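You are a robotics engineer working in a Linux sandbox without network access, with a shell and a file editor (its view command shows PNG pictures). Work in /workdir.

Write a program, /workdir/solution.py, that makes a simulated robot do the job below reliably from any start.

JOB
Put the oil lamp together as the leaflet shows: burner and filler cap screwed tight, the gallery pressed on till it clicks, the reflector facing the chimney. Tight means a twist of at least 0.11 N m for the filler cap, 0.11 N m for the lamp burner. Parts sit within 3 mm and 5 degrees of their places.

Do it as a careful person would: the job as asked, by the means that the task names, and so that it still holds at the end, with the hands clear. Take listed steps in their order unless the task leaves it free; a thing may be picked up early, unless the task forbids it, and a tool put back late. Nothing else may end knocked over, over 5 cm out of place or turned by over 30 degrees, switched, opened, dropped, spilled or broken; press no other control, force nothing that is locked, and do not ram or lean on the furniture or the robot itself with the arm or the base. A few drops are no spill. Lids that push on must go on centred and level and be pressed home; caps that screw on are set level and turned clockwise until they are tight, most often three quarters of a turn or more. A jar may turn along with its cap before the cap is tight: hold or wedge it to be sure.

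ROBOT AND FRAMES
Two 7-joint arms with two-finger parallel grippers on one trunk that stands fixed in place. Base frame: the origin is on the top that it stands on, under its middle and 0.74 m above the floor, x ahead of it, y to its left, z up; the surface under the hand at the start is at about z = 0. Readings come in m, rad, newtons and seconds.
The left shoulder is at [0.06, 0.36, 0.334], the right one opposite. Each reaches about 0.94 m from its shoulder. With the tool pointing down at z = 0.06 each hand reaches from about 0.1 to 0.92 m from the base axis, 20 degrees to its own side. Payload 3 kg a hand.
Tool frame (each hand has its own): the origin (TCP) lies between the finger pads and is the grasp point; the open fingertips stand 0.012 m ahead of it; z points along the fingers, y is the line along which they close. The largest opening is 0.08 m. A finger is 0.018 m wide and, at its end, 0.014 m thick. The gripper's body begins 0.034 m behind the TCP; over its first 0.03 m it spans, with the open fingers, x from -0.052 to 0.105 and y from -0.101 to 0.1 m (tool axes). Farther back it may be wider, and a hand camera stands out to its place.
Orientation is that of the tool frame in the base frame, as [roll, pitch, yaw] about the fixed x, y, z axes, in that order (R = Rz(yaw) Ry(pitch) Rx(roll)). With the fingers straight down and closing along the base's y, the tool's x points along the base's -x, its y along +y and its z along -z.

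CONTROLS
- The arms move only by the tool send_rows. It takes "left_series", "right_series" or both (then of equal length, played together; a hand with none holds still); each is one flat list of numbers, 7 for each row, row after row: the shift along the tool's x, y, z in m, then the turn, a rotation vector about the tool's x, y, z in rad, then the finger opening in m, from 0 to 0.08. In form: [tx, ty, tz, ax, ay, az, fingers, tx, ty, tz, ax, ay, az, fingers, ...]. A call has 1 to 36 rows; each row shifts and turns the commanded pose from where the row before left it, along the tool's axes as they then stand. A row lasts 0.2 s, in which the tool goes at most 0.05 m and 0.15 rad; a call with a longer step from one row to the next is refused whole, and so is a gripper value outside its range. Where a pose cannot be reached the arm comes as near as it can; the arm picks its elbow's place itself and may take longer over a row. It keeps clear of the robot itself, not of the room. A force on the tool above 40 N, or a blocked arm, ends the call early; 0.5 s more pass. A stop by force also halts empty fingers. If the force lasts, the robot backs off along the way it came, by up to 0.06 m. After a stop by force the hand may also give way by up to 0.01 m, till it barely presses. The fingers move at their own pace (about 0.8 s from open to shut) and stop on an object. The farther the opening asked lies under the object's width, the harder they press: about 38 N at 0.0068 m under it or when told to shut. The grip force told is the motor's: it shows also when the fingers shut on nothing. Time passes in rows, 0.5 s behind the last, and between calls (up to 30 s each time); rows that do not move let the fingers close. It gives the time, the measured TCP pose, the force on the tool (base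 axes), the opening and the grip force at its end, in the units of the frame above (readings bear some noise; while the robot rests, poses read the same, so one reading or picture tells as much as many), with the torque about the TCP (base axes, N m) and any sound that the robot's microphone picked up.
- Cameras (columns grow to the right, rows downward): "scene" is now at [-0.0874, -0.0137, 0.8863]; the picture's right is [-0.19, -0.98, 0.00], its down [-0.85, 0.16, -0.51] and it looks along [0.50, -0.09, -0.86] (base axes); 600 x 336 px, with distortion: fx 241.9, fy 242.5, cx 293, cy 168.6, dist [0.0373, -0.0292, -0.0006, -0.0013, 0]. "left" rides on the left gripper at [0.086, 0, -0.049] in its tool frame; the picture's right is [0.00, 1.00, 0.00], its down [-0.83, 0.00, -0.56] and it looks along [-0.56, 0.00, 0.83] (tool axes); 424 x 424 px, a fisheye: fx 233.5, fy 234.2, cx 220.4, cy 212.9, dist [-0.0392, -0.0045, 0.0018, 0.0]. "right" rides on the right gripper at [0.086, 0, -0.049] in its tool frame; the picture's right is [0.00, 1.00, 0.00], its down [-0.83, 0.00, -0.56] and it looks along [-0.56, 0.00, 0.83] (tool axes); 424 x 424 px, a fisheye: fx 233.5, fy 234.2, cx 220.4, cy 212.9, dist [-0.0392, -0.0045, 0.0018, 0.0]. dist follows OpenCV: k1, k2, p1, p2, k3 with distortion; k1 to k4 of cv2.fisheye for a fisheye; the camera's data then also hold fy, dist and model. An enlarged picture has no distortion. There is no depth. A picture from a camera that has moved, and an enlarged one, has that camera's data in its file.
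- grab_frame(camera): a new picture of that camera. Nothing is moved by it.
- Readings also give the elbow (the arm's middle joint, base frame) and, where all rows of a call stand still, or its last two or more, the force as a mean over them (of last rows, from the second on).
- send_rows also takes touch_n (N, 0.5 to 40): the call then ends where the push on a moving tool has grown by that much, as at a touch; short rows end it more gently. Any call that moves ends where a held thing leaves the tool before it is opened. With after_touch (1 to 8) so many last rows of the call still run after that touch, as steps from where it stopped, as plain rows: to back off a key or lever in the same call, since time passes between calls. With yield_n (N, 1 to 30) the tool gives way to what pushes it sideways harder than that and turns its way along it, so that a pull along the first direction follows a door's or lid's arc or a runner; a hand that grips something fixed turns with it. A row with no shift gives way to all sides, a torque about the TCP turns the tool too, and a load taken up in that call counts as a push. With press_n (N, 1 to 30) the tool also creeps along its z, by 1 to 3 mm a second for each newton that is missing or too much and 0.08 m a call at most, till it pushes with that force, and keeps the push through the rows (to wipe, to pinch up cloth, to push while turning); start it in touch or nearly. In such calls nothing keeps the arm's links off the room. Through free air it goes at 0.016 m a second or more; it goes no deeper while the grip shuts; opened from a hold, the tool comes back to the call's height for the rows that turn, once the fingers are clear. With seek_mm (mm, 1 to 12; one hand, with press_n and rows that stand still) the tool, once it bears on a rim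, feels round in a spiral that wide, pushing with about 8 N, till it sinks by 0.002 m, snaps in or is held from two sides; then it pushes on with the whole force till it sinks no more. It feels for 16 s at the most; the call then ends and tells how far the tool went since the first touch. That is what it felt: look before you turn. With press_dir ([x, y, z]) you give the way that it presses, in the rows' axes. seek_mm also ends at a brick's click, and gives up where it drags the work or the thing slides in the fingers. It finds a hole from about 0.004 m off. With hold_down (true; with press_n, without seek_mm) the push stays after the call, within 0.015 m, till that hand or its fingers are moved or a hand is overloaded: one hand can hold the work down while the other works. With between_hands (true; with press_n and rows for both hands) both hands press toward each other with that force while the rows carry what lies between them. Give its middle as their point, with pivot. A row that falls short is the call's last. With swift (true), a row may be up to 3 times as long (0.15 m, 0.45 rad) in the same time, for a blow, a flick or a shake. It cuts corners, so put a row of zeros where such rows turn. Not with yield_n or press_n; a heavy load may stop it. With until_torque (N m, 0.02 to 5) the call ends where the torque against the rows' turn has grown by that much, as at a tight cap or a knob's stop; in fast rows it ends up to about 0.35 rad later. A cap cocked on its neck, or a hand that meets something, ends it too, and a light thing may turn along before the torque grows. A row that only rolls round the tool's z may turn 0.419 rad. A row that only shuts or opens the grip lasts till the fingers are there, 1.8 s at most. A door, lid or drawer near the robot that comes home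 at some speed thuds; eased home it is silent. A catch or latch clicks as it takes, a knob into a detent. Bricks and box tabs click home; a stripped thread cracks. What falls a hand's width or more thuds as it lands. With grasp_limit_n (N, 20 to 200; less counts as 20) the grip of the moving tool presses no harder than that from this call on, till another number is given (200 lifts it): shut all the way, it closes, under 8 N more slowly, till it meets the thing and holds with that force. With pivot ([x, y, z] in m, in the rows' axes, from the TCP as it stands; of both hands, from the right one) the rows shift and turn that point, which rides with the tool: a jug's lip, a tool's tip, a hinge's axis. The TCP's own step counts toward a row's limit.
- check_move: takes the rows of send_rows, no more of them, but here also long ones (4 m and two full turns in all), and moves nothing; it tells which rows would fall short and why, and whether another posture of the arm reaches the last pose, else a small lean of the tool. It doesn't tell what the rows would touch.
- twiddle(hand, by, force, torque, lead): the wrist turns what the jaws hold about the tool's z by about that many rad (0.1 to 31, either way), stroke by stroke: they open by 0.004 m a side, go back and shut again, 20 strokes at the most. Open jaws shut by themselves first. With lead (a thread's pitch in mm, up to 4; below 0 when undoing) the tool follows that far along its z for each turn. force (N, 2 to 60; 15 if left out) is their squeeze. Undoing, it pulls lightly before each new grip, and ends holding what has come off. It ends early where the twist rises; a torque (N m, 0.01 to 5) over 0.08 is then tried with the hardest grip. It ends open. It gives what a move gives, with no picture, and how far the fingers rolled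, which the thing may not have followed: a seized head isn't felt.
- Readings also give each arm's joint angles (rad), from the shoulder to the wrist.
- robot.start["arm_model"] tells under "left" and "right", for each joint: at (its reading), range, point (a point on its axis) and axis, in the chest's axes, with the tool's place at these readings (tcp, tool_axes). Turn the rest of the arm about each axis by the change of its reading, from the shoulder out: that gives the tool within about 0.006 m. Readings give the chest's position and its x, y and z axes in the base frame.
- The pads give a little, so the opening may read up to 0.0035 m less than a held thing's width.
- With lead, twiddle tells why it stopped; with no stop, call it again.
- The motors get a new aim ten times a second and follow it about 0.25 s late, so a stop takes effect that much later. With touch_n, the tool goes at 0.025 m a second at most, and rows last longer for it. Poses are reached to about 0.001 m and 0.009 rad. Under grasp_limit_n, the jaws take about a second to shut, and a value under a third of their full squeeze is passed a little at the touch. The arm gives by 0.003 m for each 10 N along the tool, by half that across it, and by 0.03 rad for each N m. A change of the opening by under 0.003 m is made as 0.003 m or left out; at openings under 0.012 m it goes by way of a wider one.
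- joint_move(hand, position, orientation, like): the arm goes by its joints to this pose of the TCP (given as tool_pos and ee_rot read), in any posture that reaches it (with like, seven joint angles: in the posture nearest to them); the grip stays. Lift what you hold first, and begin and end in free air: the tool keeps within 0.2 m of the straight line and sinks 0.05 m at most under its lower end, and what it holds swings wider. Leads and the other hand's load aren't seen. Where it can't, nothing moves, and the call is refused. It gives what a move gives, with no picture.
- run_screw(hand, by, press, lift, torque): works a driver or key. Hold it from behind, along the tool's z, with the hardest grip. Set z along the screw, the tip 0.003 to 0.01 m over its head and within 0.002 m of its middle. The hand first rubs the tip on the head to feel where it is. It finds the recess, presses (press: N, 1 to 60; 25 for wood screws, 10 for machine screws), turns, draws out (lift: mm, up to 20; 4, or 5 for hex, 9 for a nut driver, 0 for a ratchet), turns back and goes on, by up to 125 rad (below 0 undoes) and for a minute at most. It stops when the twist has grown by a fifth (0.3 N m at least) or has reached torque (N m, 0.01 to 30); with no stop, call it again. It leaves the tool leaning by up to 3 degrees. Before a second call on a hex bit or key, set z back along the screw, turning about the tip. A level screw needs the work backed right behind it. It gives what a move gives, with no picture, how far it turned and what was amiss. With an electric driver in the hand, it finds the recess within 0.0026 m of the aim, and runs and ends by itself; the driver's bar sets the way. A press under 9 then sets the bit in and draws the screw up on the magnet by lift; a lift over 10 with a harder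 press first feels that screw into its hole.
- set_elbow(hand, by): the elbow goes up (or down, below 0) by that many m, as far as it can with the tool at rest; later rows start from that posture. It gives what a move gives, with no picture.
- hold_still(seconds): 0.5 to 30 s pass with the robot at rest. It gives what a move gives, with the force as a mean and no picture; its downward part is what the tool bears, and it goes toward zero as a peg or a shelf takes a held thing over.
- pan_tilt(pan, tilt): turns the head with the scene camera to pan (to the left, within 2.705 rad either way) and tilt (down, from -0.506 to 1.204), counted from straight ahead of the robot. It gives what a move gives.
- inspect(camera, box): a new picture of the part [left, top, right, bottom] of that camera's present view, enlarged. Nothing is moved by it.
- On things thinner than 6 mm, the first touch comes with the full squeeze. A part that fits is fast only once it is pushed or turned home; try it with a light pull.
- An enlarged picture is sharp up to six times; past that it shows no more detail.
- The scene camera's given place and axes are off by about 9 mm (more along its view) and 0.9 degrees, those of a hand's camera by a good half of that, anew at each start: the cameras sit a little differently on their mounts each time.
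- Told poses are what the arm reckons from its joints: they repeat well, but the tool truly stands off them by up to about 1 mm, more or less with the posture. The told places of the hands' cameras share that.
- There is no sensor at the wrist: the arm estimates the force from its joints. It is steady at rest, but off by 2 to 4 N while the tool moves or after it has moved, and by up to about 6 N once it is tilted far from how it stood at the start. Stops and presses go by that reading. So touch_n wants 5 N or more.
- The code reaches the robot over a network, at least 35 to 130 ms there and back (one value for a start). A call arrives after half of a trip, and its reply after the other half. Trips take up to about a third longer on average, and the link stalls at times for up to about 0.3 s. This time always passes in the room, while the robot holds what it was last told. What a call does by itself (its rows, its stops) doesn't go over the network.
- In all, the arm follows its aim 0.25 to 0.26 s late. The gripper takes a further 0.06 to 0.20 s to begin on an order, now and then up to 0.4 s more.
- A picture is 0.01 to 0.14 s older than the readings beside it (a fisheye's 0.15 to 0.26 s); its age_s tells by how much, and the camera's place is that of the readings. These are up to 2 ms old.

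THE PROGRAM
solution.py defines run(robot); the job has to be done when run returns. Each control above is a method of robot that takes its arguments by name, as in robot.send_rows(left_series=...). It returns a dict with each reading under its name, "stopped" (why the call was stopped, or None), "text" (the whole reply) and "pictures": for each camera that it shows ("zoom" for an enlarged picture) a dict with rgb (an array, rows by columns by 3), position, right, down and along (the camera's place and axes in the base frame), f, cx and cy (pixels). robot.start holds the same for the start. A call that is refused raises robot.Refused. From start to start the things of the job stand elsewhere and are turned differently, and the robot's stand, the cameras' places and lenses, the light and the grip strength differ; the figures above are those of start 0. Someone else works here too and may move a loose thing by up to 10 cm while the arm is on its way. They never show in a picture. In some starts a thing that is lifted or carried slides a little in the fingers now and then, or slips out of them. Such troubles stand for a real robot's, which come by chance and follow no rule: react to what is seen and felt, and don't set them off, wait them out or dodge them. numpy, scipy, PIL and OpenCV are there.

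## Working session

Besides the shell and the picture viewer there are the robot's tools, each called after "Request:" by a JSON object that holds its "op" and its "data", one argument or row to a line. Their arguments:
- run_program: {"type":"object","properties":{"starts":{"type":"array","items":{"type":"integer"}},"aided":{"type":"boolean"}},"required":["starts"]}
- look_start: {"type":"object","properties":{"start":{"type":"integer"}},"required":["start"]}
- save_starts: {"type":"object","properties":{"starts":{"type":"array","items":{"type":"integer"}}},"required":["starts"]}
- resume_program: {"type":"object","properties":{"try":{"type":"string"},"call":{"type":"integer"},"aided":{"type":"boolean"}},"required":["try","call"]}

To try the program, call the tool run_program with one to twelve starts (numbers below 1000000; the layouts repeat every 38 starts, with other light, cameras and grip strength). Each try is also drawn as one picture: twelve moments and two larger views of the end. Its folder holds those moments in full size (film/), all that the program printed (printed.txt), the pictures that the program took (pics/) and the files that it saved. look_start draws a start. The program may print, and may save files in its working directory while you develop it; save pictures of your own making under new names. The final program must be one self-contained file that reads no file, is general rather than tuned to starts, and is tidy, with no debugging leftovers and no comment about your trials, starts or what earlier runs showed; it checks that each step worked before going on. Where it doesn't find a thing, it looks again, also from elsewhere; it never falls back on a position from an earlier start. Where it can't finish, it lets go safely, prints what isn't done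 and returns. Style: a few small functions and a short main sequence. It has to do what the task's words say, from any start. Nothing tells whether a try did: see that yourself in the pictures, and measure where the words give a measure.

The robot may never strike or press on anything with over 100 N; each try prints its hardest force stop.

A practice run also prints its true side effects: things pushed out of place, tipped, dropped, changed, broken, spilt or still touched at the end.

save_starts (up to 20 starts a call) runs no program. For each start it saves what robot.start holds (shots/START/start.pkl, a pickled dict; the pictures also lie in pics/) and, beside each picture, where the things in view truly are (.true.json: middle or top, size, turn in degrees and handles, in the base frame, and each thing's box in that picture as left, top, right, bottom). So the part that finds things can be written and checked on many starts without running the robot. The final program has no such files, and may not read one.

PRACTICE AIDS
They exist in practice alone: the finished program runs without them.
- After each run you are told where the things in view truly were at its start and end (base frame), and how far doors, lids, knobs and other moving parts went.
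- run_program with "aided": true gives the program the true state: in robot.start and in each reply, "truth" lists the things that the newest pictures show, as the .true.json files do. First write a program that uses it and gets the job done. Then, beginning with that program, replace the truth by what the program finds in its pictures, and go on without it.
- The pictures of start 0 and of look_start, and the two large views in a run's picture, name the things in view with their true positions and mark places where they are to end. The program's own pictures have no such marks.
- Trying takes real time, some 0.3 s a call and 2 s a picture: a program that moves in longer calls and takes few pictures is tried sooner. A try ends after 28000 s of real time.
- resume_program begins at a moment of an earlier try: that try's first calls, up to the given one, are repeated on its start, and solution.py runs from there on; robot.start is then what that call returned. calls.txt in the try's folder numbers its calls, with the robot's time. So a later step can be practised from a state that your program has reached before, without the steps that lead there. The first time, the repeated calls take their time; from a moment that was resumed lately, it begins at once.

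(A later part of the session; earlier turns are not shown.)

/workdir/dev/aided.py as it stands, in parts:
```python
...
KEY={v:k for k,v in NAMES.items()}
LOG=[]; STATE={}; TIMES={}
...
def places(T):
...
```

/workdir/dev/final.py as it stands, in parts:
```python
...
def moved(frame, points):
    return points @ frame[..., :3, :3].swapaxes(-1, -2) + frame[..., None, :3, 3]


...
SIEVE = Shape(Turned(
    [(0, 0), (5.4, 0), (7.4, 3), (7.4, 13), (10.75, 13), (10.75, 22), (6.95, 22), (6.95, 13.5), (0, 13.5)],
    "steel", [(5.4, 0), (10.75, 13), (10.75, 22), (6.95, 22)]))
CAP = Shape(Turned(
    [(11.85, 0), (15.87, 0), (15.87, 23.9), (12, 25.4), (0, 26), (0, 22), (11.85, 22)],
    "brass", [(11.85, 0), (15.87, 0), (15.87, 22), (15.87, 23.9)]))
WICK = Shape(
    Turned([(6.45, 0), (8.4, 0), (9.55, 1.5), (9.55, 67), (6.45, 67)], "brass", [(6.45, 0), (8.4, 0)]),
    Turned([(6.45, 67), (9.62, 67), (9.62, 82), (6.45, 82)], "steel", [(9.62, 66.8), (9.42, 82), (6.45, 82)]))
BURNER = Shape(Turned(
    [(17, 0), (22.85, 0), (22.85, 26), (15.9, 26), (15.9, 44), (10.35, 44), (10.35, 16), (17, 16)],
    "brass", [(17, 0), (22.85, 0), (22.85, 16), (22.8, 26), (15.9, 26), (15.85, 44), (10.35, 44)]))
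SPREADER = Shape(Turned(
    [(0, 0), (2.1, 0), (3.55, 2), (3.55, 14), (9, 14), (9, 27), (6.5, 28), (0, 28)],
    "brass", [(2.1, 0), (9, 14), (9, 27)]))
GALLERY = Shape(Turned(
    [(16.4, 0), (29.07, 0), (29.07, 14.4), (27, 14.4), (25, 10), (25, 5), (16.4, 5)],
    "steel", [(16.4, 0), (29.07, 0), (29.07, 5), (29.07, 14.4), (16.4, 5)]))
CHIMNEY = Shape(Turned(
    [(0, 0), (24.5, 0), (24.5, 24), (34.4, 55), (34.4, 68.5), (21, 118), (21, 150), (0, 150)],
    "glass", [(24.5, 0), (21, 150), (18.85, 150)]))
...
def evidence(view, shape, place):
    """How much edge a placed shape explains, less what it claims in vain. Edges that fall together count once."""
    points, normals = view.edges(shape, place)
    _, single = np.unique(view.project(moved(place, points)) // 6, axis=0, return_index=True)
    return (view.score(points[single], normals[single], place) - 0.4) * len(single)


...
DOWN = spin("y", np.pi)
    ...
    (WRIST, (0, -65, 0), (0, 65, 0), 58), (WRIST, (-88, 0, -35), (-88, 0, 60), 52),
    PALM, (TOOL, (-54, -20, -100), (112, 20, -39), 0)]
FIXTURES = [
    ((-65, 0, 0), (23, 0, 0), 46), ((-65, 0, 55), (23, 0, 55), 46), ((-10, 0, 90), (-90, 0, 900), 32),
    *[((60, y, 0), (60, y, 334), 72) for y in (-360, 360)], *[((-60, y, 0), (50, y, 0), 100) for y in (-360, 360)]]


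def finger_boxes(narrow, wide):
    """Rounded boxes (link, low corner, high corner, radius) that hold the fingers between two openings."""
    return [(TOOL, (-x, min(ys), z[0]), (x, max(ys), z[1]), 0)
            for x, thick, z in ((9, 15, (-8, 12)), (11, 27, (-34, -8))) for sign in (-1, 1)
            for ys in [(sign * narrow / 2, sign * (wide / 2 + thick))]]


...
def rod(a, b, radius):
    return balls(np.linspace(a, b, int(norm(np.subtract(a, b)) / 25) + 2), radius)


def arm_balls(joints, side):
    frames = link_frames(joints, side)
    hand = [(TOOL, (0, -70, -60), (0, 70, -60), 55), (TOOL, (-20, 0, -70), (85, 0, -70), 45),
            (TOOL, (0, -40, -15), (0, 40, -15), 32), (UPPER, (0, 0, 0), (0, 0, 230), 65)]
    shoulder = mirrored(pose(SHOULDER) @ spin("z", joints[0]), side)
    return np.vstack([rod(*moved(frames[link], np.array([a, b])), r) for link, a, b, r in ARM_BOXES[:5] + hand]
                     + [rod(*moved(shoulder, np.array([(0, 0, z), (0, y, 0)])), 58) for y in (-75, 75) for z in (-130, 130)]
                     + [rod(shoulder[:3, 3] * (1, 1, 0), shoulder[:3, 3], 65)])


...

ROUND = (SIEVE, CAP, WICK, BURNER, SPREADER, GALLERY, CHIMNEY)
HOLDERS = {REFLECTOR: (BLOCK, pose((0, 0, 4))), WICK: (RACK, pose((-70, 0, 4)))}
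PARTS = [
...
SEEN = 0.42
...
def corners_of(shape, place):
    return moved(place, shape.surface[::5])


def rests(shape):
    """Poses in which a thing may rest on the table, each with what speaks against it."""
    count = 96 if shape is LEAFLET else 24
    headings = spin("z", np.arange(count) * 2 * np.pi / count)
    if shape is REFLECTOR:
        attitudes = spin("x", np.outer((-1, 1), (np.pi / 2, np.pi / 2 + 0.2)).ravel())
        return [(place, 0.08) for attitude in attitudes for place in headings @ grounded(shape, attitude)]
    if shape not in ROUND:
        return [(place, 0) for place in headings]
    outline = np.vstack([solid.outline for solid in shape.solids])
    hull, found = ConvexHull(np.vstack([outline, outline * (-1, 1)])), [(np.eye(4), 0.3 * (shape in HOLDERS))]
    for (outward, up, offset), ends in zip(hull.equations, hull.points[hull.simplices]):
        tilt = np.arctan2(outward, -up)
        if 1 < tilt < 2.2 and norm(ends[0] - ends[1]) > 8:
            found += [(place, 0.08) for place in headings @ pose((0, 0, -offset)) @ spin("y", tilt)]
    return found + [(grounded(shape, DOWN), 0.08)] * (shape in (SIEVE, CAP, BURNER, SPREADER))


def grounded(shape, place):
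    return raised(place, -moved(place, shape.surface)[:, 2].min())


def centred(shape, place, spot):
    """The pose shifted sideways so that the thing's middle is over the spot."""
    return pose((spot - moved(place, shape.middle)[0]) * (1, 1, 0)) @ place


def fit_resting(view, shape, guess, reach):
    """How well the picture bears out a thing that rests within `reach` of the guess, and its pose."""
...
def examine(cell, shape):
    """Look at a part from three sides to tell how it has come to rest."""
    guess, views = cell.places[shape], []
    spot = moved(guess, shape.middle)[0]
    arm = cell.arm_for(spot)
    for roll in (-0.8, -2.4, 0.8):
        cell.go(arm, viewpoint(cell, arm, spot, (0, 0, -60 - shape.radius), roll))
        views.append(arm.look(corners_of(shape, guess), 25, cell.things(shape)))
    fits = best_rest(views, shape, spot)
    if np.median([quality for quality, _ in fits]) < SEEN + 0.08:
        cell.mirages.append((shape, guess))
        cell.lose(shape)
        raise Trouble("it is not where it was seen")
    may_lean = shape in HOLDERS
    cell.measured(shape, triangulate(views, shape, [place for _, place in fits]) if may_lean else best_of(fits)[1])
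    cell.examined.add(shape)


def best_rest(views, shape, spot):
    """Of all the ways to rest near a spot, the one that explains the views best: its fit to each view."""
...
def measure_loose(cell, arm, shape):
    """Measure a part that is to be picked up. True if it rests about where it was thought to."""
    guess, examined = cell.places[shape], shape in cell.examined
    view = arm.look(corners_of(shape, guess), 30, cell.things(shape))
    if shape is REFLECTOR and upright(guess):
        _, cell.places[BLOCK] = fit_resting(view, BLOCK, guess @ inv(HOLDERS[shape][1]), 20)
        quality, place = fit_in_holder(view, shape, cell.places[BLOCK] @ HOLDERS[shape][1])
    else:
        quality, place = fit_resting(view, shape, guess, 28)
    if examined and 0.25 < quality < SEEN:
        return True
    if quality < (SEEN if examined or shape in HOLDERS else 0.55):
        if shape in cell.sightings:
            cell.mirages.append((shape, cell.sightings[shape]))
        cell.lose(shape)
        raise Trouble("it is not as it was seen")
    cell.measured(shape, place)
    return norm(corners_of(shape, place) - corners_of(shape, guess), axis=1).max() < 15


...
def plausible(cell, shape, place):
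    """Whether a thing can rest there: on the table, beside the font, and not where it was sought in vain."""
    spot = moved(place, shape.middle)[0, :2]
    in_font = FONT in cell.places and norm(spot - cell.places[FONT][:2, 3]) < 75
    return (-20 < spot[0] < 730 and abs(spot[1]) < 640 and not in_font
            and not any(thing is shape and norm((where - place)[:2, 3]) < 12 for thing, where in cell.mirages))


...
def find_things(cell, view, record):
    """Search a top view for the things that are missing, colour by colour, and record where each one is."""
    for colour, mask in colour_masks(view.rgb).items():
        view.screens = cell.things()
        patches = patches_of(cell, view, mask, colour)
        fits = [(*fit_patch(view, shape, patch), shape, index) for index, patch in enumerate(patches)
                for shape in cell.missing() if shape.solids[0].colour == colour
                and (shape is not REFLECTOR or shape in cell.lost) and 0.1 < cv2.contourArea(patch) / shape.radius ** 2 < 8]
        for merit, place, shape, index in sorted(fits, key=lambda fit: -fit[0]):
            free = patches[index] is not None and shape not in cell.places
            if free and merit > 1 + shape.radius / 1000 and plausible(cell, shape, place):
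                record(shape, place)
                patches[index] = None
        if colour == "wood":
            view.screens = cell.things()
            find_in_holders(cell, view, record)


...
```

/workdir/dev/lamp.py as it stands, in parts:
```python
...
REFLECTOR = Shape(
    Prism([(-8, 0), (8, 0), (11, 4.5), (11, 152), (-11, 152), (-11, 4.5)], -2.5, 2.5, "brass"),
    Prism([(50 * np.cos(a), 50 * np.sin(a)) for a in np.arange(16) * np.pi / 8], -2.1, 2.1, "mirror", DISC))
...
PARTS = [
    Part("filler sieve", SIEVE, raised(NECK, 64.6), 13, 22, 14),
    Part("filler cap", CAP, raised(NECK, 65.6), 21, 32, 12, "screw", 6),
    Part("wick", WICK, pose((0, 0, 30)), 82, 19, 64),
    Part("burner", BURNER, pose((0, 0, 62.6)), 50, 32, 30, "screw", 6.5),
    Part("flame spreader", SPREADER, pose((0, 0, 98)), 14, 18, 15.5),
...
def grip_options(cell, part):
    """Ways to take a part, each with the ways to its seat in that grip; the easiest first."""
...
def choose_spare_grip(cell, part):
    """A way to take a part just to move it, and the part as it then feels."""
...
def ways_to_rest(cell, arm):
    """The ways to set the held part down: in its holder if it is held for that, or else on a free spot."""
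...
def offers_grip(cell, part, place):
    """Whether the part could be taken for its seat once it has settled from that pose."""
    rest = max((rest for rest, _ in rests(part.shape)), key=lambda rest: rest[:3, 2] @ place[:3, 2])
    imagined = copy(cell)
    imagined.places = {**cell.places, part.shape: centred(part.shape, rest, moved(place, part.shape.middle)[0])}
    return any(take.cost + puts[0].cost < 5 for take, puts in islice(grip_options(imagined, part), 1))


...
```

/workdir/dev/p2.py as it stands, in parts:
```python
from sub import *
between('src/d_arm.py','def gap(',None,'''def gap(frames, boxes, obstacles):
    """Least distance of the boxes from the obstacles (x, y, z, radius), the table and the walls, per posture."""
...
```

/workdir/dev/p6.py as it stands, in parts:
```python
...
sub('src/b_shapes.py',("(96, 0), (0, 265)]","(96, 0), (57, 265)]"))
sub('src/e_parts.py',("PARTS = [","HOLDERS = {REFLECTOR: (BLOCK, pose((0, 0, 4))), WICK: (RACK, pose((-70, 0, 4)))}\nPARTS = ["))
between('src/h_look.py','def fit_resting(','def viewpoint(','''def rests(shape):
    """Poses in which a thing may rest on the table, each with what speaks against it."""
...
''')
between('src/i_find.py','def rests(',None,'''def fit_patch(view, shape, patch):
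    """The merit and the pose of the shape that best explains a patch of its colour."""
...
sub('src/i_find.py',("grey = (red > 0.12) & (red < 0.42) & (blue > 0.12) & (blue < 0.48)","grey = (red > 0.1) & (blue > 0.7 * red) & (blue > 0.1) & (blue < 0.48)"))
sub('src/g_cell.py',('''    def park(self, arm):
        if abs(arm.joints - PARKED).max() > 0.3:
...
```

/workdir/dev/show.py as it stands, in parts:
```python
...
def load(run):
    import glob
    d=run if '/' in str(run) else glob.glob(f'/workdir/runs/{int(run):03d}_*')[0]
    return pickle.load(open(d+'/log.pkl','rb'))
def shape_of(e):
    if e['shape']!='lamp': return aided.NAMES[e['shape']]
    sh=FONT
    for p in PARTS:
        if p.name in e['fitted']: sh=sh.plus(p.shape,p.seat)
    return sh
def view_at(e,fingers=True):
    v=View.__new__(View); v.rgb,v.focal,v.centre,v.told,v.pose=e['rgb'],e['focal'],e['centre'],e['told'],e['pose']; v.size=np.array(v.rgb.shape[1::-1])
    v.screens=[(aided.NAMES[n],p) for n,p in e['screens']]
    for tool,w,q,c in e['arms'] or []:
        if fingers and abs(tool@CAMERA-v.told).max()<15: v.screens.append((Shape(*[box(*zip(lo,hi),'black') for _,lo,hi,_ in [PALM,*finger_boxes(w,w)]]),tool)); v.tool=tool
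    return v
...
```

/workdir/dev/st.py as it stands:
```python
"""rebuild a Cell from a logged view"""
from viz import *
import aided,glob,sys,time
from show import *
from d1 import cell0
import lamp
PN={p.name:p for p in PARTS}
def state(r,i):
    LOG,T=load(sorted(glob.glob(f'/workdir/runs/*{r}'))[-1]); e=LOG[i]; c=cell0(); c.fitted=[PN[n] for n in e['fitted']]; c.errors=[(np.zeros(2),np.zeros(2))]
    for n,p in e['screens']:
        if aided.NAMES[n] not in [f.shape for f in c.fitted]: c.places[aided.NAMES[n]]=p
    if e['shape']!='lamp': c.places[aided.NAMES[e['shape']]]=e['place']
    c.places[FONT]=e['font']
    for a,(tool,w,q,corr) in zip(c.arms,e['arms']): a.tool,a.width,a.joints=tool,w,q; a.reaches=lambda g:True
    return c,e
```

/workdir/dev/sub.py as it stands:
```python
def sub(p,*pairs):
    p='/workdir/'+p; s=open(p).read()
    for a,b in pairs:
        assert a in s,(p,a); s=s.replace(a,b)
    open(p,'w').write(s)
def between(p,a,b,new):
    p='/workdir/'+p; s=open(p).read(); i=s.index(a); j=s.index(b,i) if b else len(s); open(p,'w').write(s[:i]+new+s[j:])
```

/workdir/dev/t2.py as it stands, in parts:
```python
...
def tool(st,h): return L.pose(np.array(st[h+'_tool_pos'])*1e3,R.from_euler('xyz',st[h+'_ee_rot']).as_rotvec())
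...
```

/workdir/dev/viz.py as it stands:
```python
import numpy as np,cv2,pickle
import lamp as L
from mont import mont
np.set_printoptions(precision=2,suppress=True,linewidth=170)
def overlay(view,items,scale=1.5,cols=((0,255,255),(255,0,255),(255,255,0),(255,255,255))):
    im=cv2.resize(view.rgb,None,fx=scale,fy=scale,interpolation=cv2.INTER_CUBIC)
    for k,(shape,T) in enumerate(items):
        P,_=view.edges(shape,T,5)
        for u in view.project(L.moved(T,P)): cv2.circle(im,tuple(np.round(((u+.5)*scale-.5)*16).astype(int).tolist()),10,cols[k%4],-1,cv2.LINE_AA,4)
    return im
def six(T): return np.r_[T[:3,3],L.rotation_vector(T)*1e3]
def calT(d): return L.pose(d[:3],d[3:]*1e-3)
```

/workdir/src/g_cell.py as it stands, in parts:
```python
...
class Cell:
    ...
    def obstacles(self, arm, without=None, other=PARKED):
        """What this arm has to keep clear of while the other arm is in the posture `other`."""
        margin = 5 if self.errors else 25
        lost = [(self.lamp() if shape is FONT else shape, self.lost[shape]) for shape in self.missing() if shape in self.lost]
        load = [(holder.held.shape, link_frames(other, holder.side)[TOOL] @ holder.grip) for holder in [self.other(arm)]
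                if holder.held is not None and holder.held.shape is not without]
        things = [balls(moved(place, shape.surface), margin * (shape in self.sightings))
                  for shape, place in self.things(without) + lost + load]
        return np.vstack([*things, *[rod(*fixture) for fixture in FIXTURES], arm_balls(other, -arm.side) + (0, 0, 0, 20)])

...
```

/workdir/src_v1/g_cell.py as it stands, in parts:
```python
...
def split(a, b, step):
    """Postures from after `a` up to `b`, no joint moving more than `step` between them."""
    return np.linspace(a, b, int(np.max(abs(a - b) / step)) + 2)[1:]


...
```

View /workdir/pics/a.png

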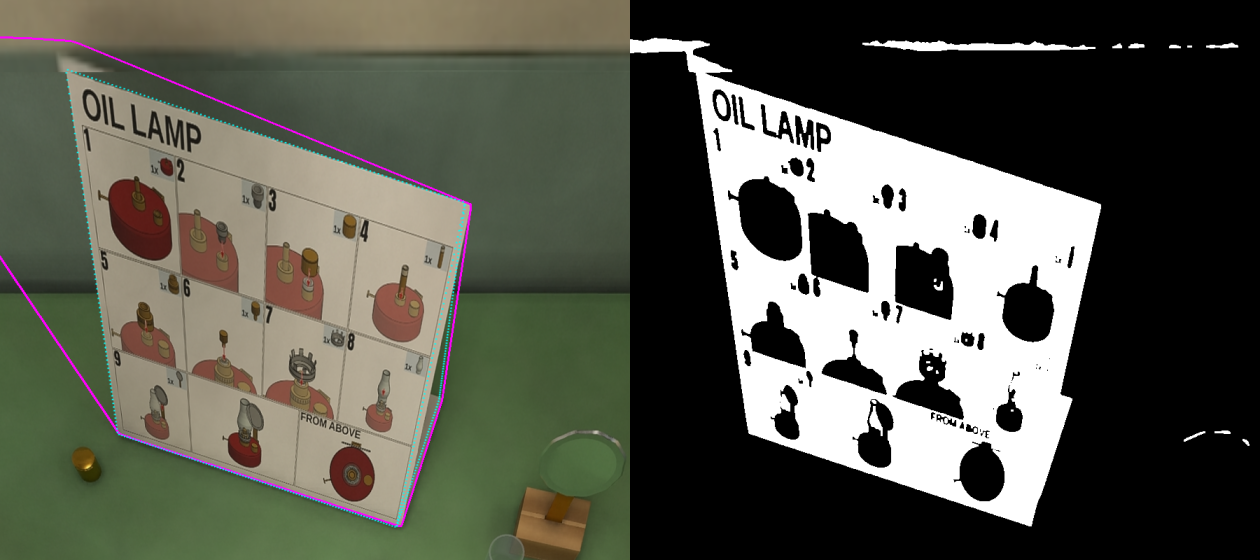

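```bash
cd /workdir/dev; cat > /tmp/e.py <<'E'
from sub import *
sub('src/e_parts.py',("ROUND = (SIEVE, CAP, WICK, BURNER, SPREADER, GALLERY, CHIMNEY)\n","SMALL = (SIEVE, CAP, BURNER, SPREADER)\nROUND = (*SMALL, WICK, GALLERY, CHIMNEY)\n"))
sub('src/h_look.py',
 ("(shape in (SIEVE, CAP, BURNER, SPREADER))","(shape in SMALL)"),
 ("< SEEN + 0.08:","< SEEN + 0.08 * (shape in SMALL):"),
 ("if quality < (SEEN if examined or shape in HOLDERS else 0.55):","if quality < SEEN + 0.13 * (shape in SMALL and not examined):"))
between('src/d_arm.py','FIXTURES = [','def finger_boxes','\n')
sub('src/d_arm.py',('def arm_balls(','''FIXTURES = np.vstack([
    rod((-65, 0, 0), (23, 0, 0), 46), rod((-65, 0, 55), (23, 0, 55), 46), rod((-10, 0, 90), (-90, 0, 900), 32),
    *[rod((60, y, 0), (60, y, 334), 72) for y in (-360, 360)], *[rod((-60, y, 0), (50, y, 0), 100) for y in (-360, 360)]])


def arm_balls('''),("(112, 20, -39), 0)]\n\n","(112, 20, -39), 0)]\n\n\n"))
sub('src/g_cell.py',("*[rod(*fixture) for fixture in FIXTURES]","FIXTURES"))
sub('src/i_find.py',
 ("on the table, beside the font, and not","on the table, beside the font and the robot, and not"),
 ("    return (-20 < spot[0] < 730 and abs(spot[1]) < 640 and not in_font\n","    in_robot = (cdist(corners_of(shape, place), FIXTURES[:, :3]) < FIXTURES[:, 3] - 40).any()\n    return (-20 < spot[0] < 730 and abs(spot[1]) < 640 and not in_font and not in_robot\n"),
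 ("merit > 1 + shape.radius / 1000","merit > 1 + min(shape.radius / 1000, 0.15)"))
E
PYTHONPATH=.:$PYTHONPATH python3 /tmp/e.py; python3 build.py; sed -n '/^PALM/,/^def balls/p' final.py | head -14; cat > u2.py <<'E'
from viz import *
import aided,glob,sys,time
from show import *
for a in sys.argv[1:]:
    r,idx=a.split(':'); LOG,T=load(sorted(glob.glob(f'/workdir/runs/*{r}'))[-1]); E=[LOG[int(i)] for i in idx.split(',')]
    V=[view_at(e) for e in E][::-1]; shape=shape_of(E[-1]); spot=moved(E[-1]['place'],shape.middle)[0]; t=time.time()
    fits=best_rest(V,shape,spot); p=fits[0][1]
    g=[centred(shape,grounded(shape,f[1]@DOWN),moved(f[1],shape.middle)[0]) for f in fits]
    print(a,aided.KEY[shape],round(time.time()-t,1),[round(q,2) for q,_ in fits],p[:3,2],moved(p,shape.middle)[0].round(),[round(evidence(v,shape,f[1])) for v,f in zip(V,fits)],'flip',[round(evidence(v,shape,fit_resting(v,shape,x,8)[1])) for v,x in zip(V,g)])
E
python3 u2.py 032_start213:147,148 032_start213:150,151 032_start213:216,217 032_start218:93,94 032_start218:96,97 032_start218:98 032_start218:111 032_start215:27,28 032_start215:21 032_start218:177,178 032_start218:173,174 032_start211:23,24 032_start213:142,143
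```

```text
unused [] undefined [] lines 1657 long [137, 749, 784, 801, 828, 862, 1310, 1504]
PALM = (TOOL, (-32, -101, -105), (32, 101, -34), 0)
ARM_BOXES = [
    (UPPER, (0, 0, 230), (82, 0, 316), 70), (FORE, (0, -35, 0), (0, 35, 0), 70), (FORE, (-82, 0, 60), (-82, 0, 384), 62),
    (WRIST, (0, -65, 0), (0, 65, 0), 58), (WRIST, (-88, 0, -35), (-88, 0, 60), 52),
    PALM, (TOOL, (-54, -20, -100), (112, 20, -39), 0)]


def finger_boxes(narrow, wide):
    """Rounded boxes (link, low corner, high corner, radius) that hold the fingers between two openings."""
    return [(TOOL, (-x, min(ys), z[0]), (x, max(ys), z[1]), 0)
            for x, thick, z in ((9, 15, (-8, 12)), (11, 27, (-34, -8))) for sign in (-1, 1)
            for ys in [(sign * narrow / 2, sign * (wide / 2 + thick))]]


032_start213:147,148 filler cap 12.2 [0.87, 0.85] [0. 0. 1.] [504. 272.  13.] [62, 43] flip [32, 38]
032_start213:150,151 filler cap 12.7 [0.86, 0.83] [ 0.  0. -1.] [469. 355.  13.] [84, 69] flip [51, 47]
032_start213:216,217 lamp burner 25.9 [0.85, 0.81] [ 0.  0. -1.] [433. 216.  21.] [103, 107] flip [3, 26]
032_start218:93,94 filler cap 11.1 [0.83, 0.86] [ 0.  0. -1.] [ 94. 191.  13.] [74, 75] flip [49, 54]
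032_start218:96,97 filler cap 11.0 [0.6, 0.66] [-0.62 -0.79  0.  ] [109. 215.  16.] [32, 33] flip [14, 27]
032_start218:98 filler cap 5.0 [0.66] [-0.81 -0.59  0.  ] [ 531. -479.   16.] [35] flip [27]
032_start218:111 filler cap 4.5 [0.66] [-0.78  0.63  0.  ] [ 529. -478.   16.] [34] flip [27]
032_start215:27,28 filler sieve 12.5 [0.75, 0.96] [ 0.  0. -1.] [529. -64.  11.] [38, 52] flip [-2, 26]
032_start215:21 filler sieve 7.0 [0.79] [0. 0. 1.] [390.  -2.  11.] [49] flip [-9]
032_start218:177,178 flame spreader 9.4 [0.88, 0.88] [ 0.  0. -1.] [507. 383.  14.] [41, 32] flip [-8, 18]
032_start218:173,174 flame spreader 11.2 [0.85, 0.77] [ 0.49 -0.87  0.  ] [495. 446.   9.] [48, 27] flip [-8, 4]
032_start211:23,24 filler sieve 14.0 [0.58, 0.69] [-0.12 -0.94  0.32] [405. -81.  10.] [19, 25] flip [-2, -6]
032_start213:142,143 filler sieve 9.0 [0.37, 0.49] [0.16 0.99 0.  ] [570.  20.  11.] [1, 7] flip [-13, -1]
```

```bash
cd /workdir/dev; cat > u8.py <<'E'
"""offline: fallen reflector detection, spare grips and set-down"""
from st import *
import lamp
def plan(c,part):
    t=time.time(); o=next(grip_options(c,part),None)
    if o: print('  direct',o[0].arm.name,round(o[0].cost,1),round(o[1][0].cost,1),round(time.time()-t)); return
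    try: way,felt=choose_spare_grip(c,part)
    except Trouble as x: print('  ',x,round(time.time()-t)); return
    a=way.arm; place=c.places.pop(part.shape); print('  spare',a.name,round(way.cost,1),'tilt',round(np.arccos(min(1,-way.tool[2,2])),2),'w',round(felt.width),'skew',round(abs(way.tool[:3,1]@place[:3,2]),2),way.lift.round(),round(time.time()-t))
    a.held,a.grip,a.origin,a.width=felt,inv(way.tool)@place,place,felt.width; a.joints=way.hover
    if part.shape is REFLECTOR: return a
    ways=ways_to_rest(c,a); handy=next((w for w in ways[:80:4] if offers_grip(c,part,w.tool@a.grip)),None); w=handy or ways[0]; p=w.tool@a.grip
    print('  put',len(ways),bool(handy),round(w.cost,1),p[:3,3].round(),p[:3,2],round(time.time()-t))
if __name__=='__main__':
  for r,i,k,flip in (('032_start207',23,0,0),('032_start208',23,0,0),('032_start217',None,3,0),('032_start215',28,0,1),('032_start213',151,1,1),('032_start213',217,3,1),('032_start218',178,4,1)):
    if i is None: LOG,_=load(glob.glob(f'/workdir/runs/{r}')[0]); i=[j for j,e in enumerate(LOG) if e['shape']=='lamp burner' and e['place'][2,2]<.5][0]
    c,e=state(r,i); part=PARTS[k]
    if flip: c.places[part.shape]=centred(part.shape,grounded(part.shape,DOWN),c.places[part.shape][:3,3])
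    print(r,part.name,c.places[part.shape][:3,3].round(),c.places[part.shape][:3,2]); plan(c,part)
E
python3 u8.py
```

```text
032_start207 filler sieve [231. 427.   6.] [0.67 0.67 0.32]
  spare left 7.6 tilt 0.4 w 26 skew 0.92 [ 0.  0. 60.] 3
  put 80 True 3.1 [ 544. -280.    6.] [0.67 0.68 0.31] 10
032_start208 filler sieve [225. 330.   6.] [-0.36  0.88  0.32]
  spare left 6.3 tilt 0.4 w 21 skew 0.0 [ 0.  0. 60.] 3
  put 102 True 1.2 [ 282. -190.   11.] [-0.17  0.98 -0.02] 9
032_start217 burner [487.  80.  31.] [ 0.79  0.49 -0.36]
  spare left 4.6 tilt 0.4 w 55 skew 0.93 [ 0.  0. 60.] 4
  put 200 True 2.7 [461. 249.  25.] [-0.01  1.   -0.1 ] 5
032_start215 filler sieve [522. -61.  22.] [ 0.  0. -1.]
  spare left 4.1 tilt 0.4 w 21 skew 0.0 [ 0.  0. 60.] 4
  put 101 False 6.6 [548. 361.  22.] [ 0.02 -0.01 -1.  ] 5
032_start213 filler cap [470. 354.  26.] [ 0.  0. -1.]
  spare left 3.6 tilt 0.4 w 32 skew 0.0 [ 0.  0. 60.] 3
  put 121 False 6.7 [549. 270.  26.] [ 0.02 -0.01 -1.  ] 4
032_start213 burner [434. 215.  44.] [ 0.  0. -1.]
  spare right 4.4 tilt 0.0 w 46 skew 0.0 [ 0.  0. 60.] 4
  put 84 False 6.1 [550. 180.  44.] [ 0.    0.02 -1.  ] 6
032_start218 flame spreader [507. 393.  28.] [ 0.  0. -1.]
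  spare left 3.5 tilt 0.4 w 18 skew 0.0 [ 0.  0. 60.] 2
  put 62 False 6.7 [ 370. -269.   28.] [ 0.   -0.02 -1.  ] 3
```

```bash
cd /workdir; ls; wc -l src/*.py; cat src/j_job.py
```

```text
alltruth.txt
dev
pics
runs
shots
solution.py
src
src_v1
src_v2
src_v3
src_v4
start0
   84 src/a_head.py
  179 src/b_shapes.py
  205 src/c_fit.py
  117 src/d_arm.py
   54 src/e_parts.py
  123 src/f_robot.py
  181 src/g_cell.py
  219 src/h_look.py
  156 src/i_find.py
  381 src/j_job.py
 1699 total
# ---------------------------------------------------------------- the job

LEAD = 2.0


def ways_to_seat(cell, arm, part, grip):
    return ways_down(arm, cell.seat(part) @ part.turns() @ grip, part.entry + 35,
                     finger_boxes(part.width, part.width + 8), cell.obstacles(arm, part.shape))


def ways_to_grip(arm, tools, height, fingers, obstacles, load):
    """The clear ways to these tool poses: from above or, for a leaning tool with room for its load, along the fingers."""
    along = [approach(arm, tool, -65 * tool[:3, 2], fingers + load, obstacles) for tool in tools if load and tool[2, 2] > -0.85]
    return ways_down(arm, tools, height, fingers, obstacles) + easiest_first(along)


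def load_boxes(part, grip):
    return [(inv(grip), low.clip((-99, -99, 5)), high, 0) for low, high in part.shape.bounds]


def ways_to_part(cell, arm, part, grip):
    """The clear ways to a grip on a part where it rests."""
    place = cell.places[part.shape]
    tools = [tool for tool in place @ part.turns() @ grip if abs(tool[2, 1]) < 0.15 and tool[2, 2] < -0.2]
    return ways_to_grip(arm, tools, max(60, part.entry), finger_boxes(part.width, min(80, part.width + part.room)),
                        cell.obstacles(arm, part.shape), [] if in_holder(part.shape, place) else load_boxes(part, grip))


def grip_options(cell, part):
    """Ways to take a part, each with the ways to its seat in that grip; the easiest first."""
    options = []
    for penalty, grip in part.grips():
        while options and options[0][0] < penalty + 1:
            yield options.pop(0)[1:]
        for arm in cell.arms:
            takes = ways_to_part(cell, arm, part, grip)
            puts = takes and ways_to_seat(cell, arm, part, grip)
            options += [(take.cost + puts[0].cost + penalty + take.lift[:2].any(), take, puts) for take in takes if puts]
        options.sort(key=lambda option: option[0])
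    yield from (option[1:] for option in options)


def choose_grip(cell, part):
    """The first way to take a part for its seat that the robot confirms, or else the easiest one, or else None."""
    unconfirmed = []
    for take, puts in islice(grip_options(cell, part), 30):
        cell.park(cell.other(take.arm))
        if take.possible() and any(map(Way.possible, puts[:4])):
            return take
        print('  impossible', take.arm.name, round(take.cost, 2), take.tool[:3, 2], take.lift, take.hover)  # DBG
        unconfirmed.append(take)
    return unconfirmed[0] if unconfirmed else None


def spare_grips(part, place):
    """Tool poses that will do just to move a part, each with what speaks against it and the part as it then feels.

    Best are grips that are square to its axis and lean toward its top."""
    points = moved(place, part.shape.surface)
    point = moved(place, np.array([0, 0, 65]) if part.shape is REFLECTOR else part.shape.middle)[0]
    for turn, lean, back in product(np.arange(24) * np.pi / 12, (0, -0.4, 0.4, -0.6, -0.76), (0, 14)):
        tool = pose(point) @ spin("z", np.arctan2(*place[1::-1, 2]) + turn) @ spin("y", lean) @ DOWN
        tool = tool @ pose((0, 0, min(-back, (point[2] - 1.5 - 9 * abs(np.sin(lean))) / np.cos(lean) - 12)))
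        x, y, z = moved(inv(tool), points).T
        y, skew = y[(abs(x) < 10) & (z < 11)], abs(tool[:3, 1] @ place[:3, 2])
        if len(y) and 8 < np.ptp(y) < 70 and (skew < 0.1 or part.shape in ROUND):
            penalty = 8 * skew * np.sqrt(1.001 - skew ** 2) + 12 * max(0, tool[:3, 2] @ place[:3, 2] - 0.7) + back / 5
            yield (penalty, tool @ pose((0, (y.min() + y.max()) / 2, 0)),
                   replace(part, width=np.ptp(y), room=12, slack=np.ptp(y) / 2, fastening=""))


def choose_spare_grip(cell, part):
    """A way to take a part just to move it, and the part as it then feels."""
    place, felt = cell.places[part.shape], {}
    obstacles, grips = [cell.obstacles(arm) for arm in cell.arms], list(spare_grips(part, place))
    for (arm, around), (penalty, tool, variant) in product(zip(cell.arms, obstacles), grips):
        fingers = finger_boxes(*[min(80, variant.width + variant.room)] * 2)
        for way in ways_to_grip(arm, [tool], 60, fingers, around, fingers):
            way.cost += penalty + way.lift[:2].any()
            felt[way] = variant
    way = likeliest(easiest_first(felt))
    if way is None:
        cell.lose(part.shape)
        raise Trouble("there is no clear way to grip it")
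    return way, felt[way]


def close_on(arm, part, place, grip, lift):
    """From `lift` away, go to a grip on the part and close the fingers. True if they have it."""
    arm.opening = min(80, part.width + part.room)
    arm.glide(pose(lift * 0.45) @ place @ grip, step=9)
    if arm.glide(place @ grip, step=4, touch_n=10):
        arm.set_fingers(0, grasp_limit_n=200 if part.fastening == "click" else 30)
    print('  grip', round(arm.width, 1))  # DBG
    if arm.opening == 0 and abs(arm.width + 1 - part.width) < part.slack:
        arm.held, arm.grip, arm.origin = part, inv(arm.tool) @ place, place
    else:
        arm.set_fingers(part.width + part.room)
    return arm.held is not None


def grasp(cell, part, way, grip):
    """From the way's upper end, take the part and lift it."""
    arm = way.arm
    if close_on(arm, part, cell.places[part.shape], grip, way.lift):
        del cell.places[part.shape]
    cell.examined.discard(part.shape)
    arm.glide(pose(way.lift) @ arm.tool)
    if arm.held is None:
        arm.failures.append(way.hover)
        cell.lose(part.shape)
        raise Trouble("the fingers missed it")


def hand_over(cell, giver, part):
    """Hold the part up for the other hand to take in one of its proper grips, and return that arm."""
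    taker, fingers = cell.other(giver), finger_boxes(part.width, part.width + part.room)
    options, tools = [], pose((380, 0, 380)) @ spin("z", np.arange(24) * np.pi / 12) @ DOWN
    for hold in ways_down(giver, tools, 0, giver.boxes()[len(ARM_BOXES):], cell.obstacles(giver)):
        obstacles = cell.obstacles(taker, part.shape, hold.hover)
        for penalty, grip in part.grips():
            tool = hold.tool @ giver.grip @ grip
            take = approach(taker, tool, -80 * tool[:3, 2], fingers, obstacles)
            options += [(-hold.cost - take.cost - penalty, hold, take, grip)] if take else []
    if not options:
        raise Trouble("there is no way to hand it over")
    _, hold, take, grip = best_of(options)
    print('  hand', round(_, 2), hold.hover, take.hover)  # DBG
    cell.go(giver, hold.hover)
    measure_held(cell, giver)
    cell.travel(taker, take.hover)
    guess = giver.tool @ giver.grip
    view = taker.look(corners_of(part.shape, guess), 15)
    place = refine([view], part.shape, guess, (2, 2, 2, 0.02, 0.02, 0.02), guess @ grip,
                   search(view, part.shape, guess, (0, 6, 0, 0, 0, 0), guess @ grip))
    print('  offered', six(inv(guess @ grip) @ place @ grip), round(agreement(view, part.shape, place), 2))  # DBG
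    log(view, 'offer', part.shape, place)  # DBG
    taken = close_on(taker, part, place, grip, take.lift)
    if taken:
        giver.let_go()
    empty = giver if taken else taker
    empty.glide(empty.tool @ pose((0, 0, -80)))
    if not taken:
        raise Trouble("the other hand missed it")
    return taker


def pick(cell, part):
    """Take the part from where it rests, by way of a free spot if need be, and return the arm that holds it."""
    for _ in range(6):
        locate(cell, part.shape)
        way = choose_grip(cell, part)
        way, felt = (way, part) if way else choose_spare_grip(cell, part)
        grip = inv(cell.places[part.shape]) @ way.tool
        print(part.name, way.arm.name, 'cost', round(way.cost, 2), 'tilt', round(np.arccos(min(1, -way.tool[2, 2])), 2), round(np.arccos(min(1, -grip[2, 2])), 2), felt.room, round(felt.width), way.lift.round(), way.hover.round(2), STATE.get('clock'))  # DBG
        cell.go(way.arm, way.hover)
        if measure_loose(cell, way.arm, part.shape):
            grasp(cell, felt, way, grip)
            if felt is part:
                return way.arm
            if part.shape is REFLECTOR and not upright(way.arm.origin):
                return hand_over(cell, way.arm, part)
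            put_back(cell, way.arm, part)
    raise Trouble("it offers no grip that fits")


def height_over(arm, place):
    return (arm.tool @ arm.grip - place)[2, 3]


def lower(arm, place, entry, rest):
    """Let the held part down from `entry` to `rest` above a place, feeling for the way in if it catches on a rim."""
    arm.glide(raised(place, entry + 4) @ inv(arm.grip))
    arm.look(place[:3, 3], 40)
    print('  over', (arm.tool @ arm.grip - place)[:3, 3])  # DBG
    for _ in range(3):
        arm.glide(raised(arm.tool, rest / 2 - 1 - height_over(arm, place)), step=3, touch_n=8)
        print('  in', STATE['n'], (arm.tool @ arm.grip - place)[:3, 3], arm.force, bool(arm.stopped))  # DBG
        if height_over(arm, place) > rest + 3.5:
            arm.press_down(10, 5, seek_mm=4)
            print('  seek', STATE['n'], (arm.tool @ arm.grip - place)[:3, 3], arm.force, str(arm.stopped)[30:50])  # DBG
        if height_over(arm, place) < rest + 3.5:
            return True
    return False


def attitudes(arm):
    """Tool poses in which the held part would settle on the table, each with what speaks against it.

    Best is upright, next on its side, and last as it lay before."""
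    shape, found = arm.held.shape, []
    for target, play, penalty in ((0, 0.03, 0), (1.57, 0.4, 1), (np.arccos(arm.origin[2, 2].clip(-1, 1)), 0.15, 6)):
        options = []
        for tool in spin("y", np.arange(-0.9, 0.91, 0.04)) @ DOWN:
            place = grounded(shape, tool @ arm.grip)
            tool, error = place @ inv(arm.grip), abs(np.arccos(place[2, 2].clip(-1, 1)) - target)
            fingers, hand = (gap(np.tile(tool, (4, 1, 1, 1)), boxes, np.zeros((0, 4)))[0]
                             for boxes in (finger_boxes(0, 80), ARM_BOXES[-2:]))
            drop = max(0, 1.5 - fingers, 4 - hand)
            options += [(-error - drop / 30, raised(tool, drop))] if error < play and drop < 1 + 18 * play else []
        found += [(penalty, pose(-tool[:3, 3] * (1, 1, 0)) @ tool) for _, tool in [best_of(options)] if options]
    return found


def ways_to_rest(cell, arm):
    """The ways to set the held part down: in its holder if it is held for that, or else on a free spot."""
    part, obstacles = arm.held, cell.obstacles(arm)
    fingers, (holder, slot) = finger_boxes(part.width, part.width + 8), HOLDERS.get(part.shape, (None, None))
    if in_holder(part.shape, arm.origin) or (part.shape is REFLECTOR and part in PARTS and holder in cell.places):
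        place = arm.origin if upright(arm.origin) else cell.places[holder] @ slot
        turns = spin("z", (0, np.pi)) if part.shape is REFLECTOR else part.turns()
        return ways_down(arm, place @ turns @ inv(arm.grip), 60, fingers, obstacles)
    spots = np.array([(x, y, 0) for x in (280, 370, 460, 550) for y in range(-360, 361, 90)])
    room = (cdist(spots, obstacles[:, :3]) - obstacles[:, 3]).min(1) - part.shape.radius
    free = [spots[index] for index in np.argsort(-room)[:8] if room[index] > 10]
    return easiest_first(replace(way, cost=way.cost + penalty) for penalty, tool in attitudes(arm) for spot in free for way in
                         ways_down(arm, pose(spot) @ spin("z", np.arange(18) * np.pi / 9) @ tool, 60, fingers, obstacles))


def offers_grip(cell, part, place):
    """Whether the part could be taken for its seat once it has settled from that pose."""
    rest = max((rest for rest, _ in rests(part.shape)), key=lambda rest: rest[:3, 2] @ place[:3, 2])
    imagined = copy(cell)
    imagined.places = {**cell.places, part.shape: centred(part.shape, rest, moved(place, part.shape.middle)[0])}
    return any(take.cost + puts[0].cost < 5 for take, puts in islice(grip_options(imagined, part), 1))


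def put_back(cell, arm, part=None):
    """Set down what the arm holds; if the part is given, where it can be taken again for its seat."""
    shape, ways = arm.held.shape, ways_to_rest(cell, arm)
    handy = (way for way in ways[:80:4] if part and shape in ROUND and offers_grip(cell, part, way.tool @ arm.grip))
    way = next(filter(Way.possible, handy), None) or likeliest(ways)
    if way is None:
        raise Trouble("there is no clear way to set it down")
    place = way.tool @ arm.grip
    print('  put', place[:3, 3], place[:3, 2], round(way.cost, 2))  # DBG
    cell.go(arm, way.hover)
    lower(arm, place, 35, 0)
    if height_over(arm, place) < 15:
        arm.let_go()
        cell.lost[shape] = place
    arm.glide(raised(arm.tool, 60))


def seat_part(cell, arm, part, seat):
    """From above the lamp, aim the held part at its seat (in the font's frame), lower it and let go if it is in."""
    measure_held(cell, arm)
    arm.glide(raised(cell.places[FONT] @ seat, part.entry + 4) @ inv(arm.grip) @ pose((0, 0, 4 - part.lookout)))
    measure_held(cell, arm, measure_mouth(cell, arm, part))
    checkpoint(cell, seat)  # DBG
    arm.heard = ""
    if lower(arm, cell.places[FONT] @ seat, part.entry, part.rest):
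        if part.fastening == "click":
            for f in (8, 11, 14, 17, 20, 24): arm.heard or arm.press_down(f, 4) or arm.heard and print('  snapped at', f, arm.force)  # DBG
            arm.press_down(30, 8)
            print('  press', height_over(arm, cell.seat(part)), arm.force, arm.heard)  # DBG
        measure_held(cell, arm, measure_mouth(cell, arm, part))
        print('  down', (arm.tool @ arm.grip - cell.seat(part))[:3, 3])  # DBG
        if "snap" in arm.heard or height_over(arm, cell.seat(part)) < 2.5 + part.rest * (part.fastening != "click"):
            arm.let_go()


def insert(cell, arm, part):
    """Carry the held part to the lamp and leave it in its seat. If it will not go in, set it down for a new grip."""
    way = likeliest(ways_to_seat(cell, arm, part, inv(arm.grip)))
    if way is not None:
        seat = inv(cell.places[FONT]) @ way.tool @ arm.grip
        cell.go(arm, way.hover)
        for _ in range(3):
            try:
                seat_part(cell, arm, part, seat)
            finally:
                if arm.held is None:
                    cell.fitted.append(part)
                arm.rise_to(way.tool[2, 3] + (45 if arm.held is None else way.lift[2]))
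            if arm.held is None:
                return
    put_back(cell, arm, part)
    raise Trouble("it does not go in as it was held")


def choose_arc(cell, part):
    """The way down to the part and the angle of the longest clear stroke that turns it clockwise from there."""
    options, fingers = [], finger_boxes(part.width, part.width + 10)
    for arm, turn in product(cell.arms, part.turns()[::12]):
        joints = nearest_posture(cell.seat(part) @ turn @ part.grips()[0][1], arm.side)
        if joints is not None:
            rolled = np.tile(joints, (29, 1))
            rolled[:, 6] = np.linspace(-2.8, 1.4, 29)[::-arm.side]
            obstacles, run = cell.obstacles(arm, part.shape), []
            for tool in link_frames(rolled, arm.side)[TOOL]:
                way = approach(arm, tool, 45 * UP, fingers, obstacles)
                run = run + [way] if way and way.cost < 3 else []
                if len(run) > 8:
                    cost = max(way.cost for way in run) + 30 / len(run) + norm(arm.tool[:3, 3] - tool[:3, 3]) / 1000
                    options.append((-cost, run[0], 0.15 * (len(run) - 1)))
    if not options:
        raise Trouble("there is no room to turn it")
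    return best_of(options)[1:]


def tighten(cell, part):
    """Run the part down its thread in long strokes, then pull it tight."""
    way, arc = choose_arc(cell, part)
    arm, grip = way.arm, inv(cell.seat(part)) @ way.tool
    print('  arc', arm.name, round(arc, 2), way.hover, STATE.get('clock'))  # DBG
    cell.go(arm, way.hover)
    arm.opening, resisted, tight = part.width + 10, False, False
    try:
        for _ in range(25):
            height = height_on_lamp(cell, arm, part, part.rest + 5)
            if tight and height < 2:
                return
            if tight:
                raise Trouble("it jams before it is home")
            start = raised(cell.seat(part) @ grip, height)
            if not close(arm.tool, start, 50, 0.3):
                cell.go(arm, way.hover)
            arm.glide(start, step=8)
            before = arm.joints[6]  # DBG
            if height > 0.8 and not resisted:
                arm.set_fingers(0, grasp_limit_n=20)
                arm.roll(min(arc, 2 * np.pi * (height - 0.3) / LEAD), press_n=4, until_torque=0.2)
                resisted = arm.stopped
                print('  turn', round(arm.joints[6] - before, 2), arm.force, arm.torque, bool(resisted))  # DBG
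                arm.set_fingers(part.width + 10)
            else:
                arm.read(cell.robot.twiddle(hand=arm.name, by=1.2, force=15, torque=0.25, lead=LEAD))
                print('  twiddle', STATE['n'], STATE['clock'], str(arm.stopped)[:60])  # DBG
                resisted, tight = False, "twist" in str(arm.stopped)
            turned = rotation_vector(inv(start) @ arm.tool)[2]
            arm.roll(-((turned + 1) % (2 * np.pi) - 1))
        raise Trouble("it does not get tight")
    finally:
        arm.rise_to(way.tool[2, 3] + 45)


def assemble(cell, part):
    """Take up the work on a part wherever it stands, and finish it."""
    locate(cell, FONT)
    for arm in [arm for arm in cell.arms if arm.held not in (None, part)]:
        put_back(cell, arm)
    if part not in cell.fitted:
        insert(cell, next((arm for arm in cell.arms if arm.held), None) or pick(cell, part), part)
        checkpoint(cell)  # DBG
    if part.fastening == "screw":
        tighten(cell, part)
    else:
        height_on_lamp(cell, min(cell.arms, key=cell.parked), part, 2 if part.fastening else 4.5 + part.rest)
    for arm in cell.arms:
        arm.failures.clear()
    checkpoint(cell)  # DBG


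def persist(name, step, cell, subject):
    """Repeat a step until it works. False if it never does."""
    for _ in range(10):
        try:
            step(cell, subject)
            return True
        except (Trouble, cell.robot.Refused, ValueError, cv2.error) as trouble:
            print(f"{name}: {trouble}")
    return False


def run(robot):
    cell, to_do = Cell(robot), list(PARTS)
    for arm in cell.arms:
        arm.rise_to(400, step=40)
    if all(persist(f"{arm.name} camera", calibrate_on_font, cell, arm) for arm in cell.arms):
        with suppress(Trouble, robot.Refused):
            locate(cell, *[part.shape for part in PARTS])
        checkpoint(cell)  # DBG
        while to_do and persist(to_do[0].name, assemble, cell, to_do[0]):
            to_do.pop(0)
    for arm in sorted(cell.arms, key=lambda arm: arm.held is None):
        with suppress(Trouble, robot.Refused):
            if arm.held is not None:
                put_back(cell, arm)
            cell.park(arm)
    print("Not done: " + ", ".join(part.name for part in to_do) if to_do else "The lamp is put together.")
```

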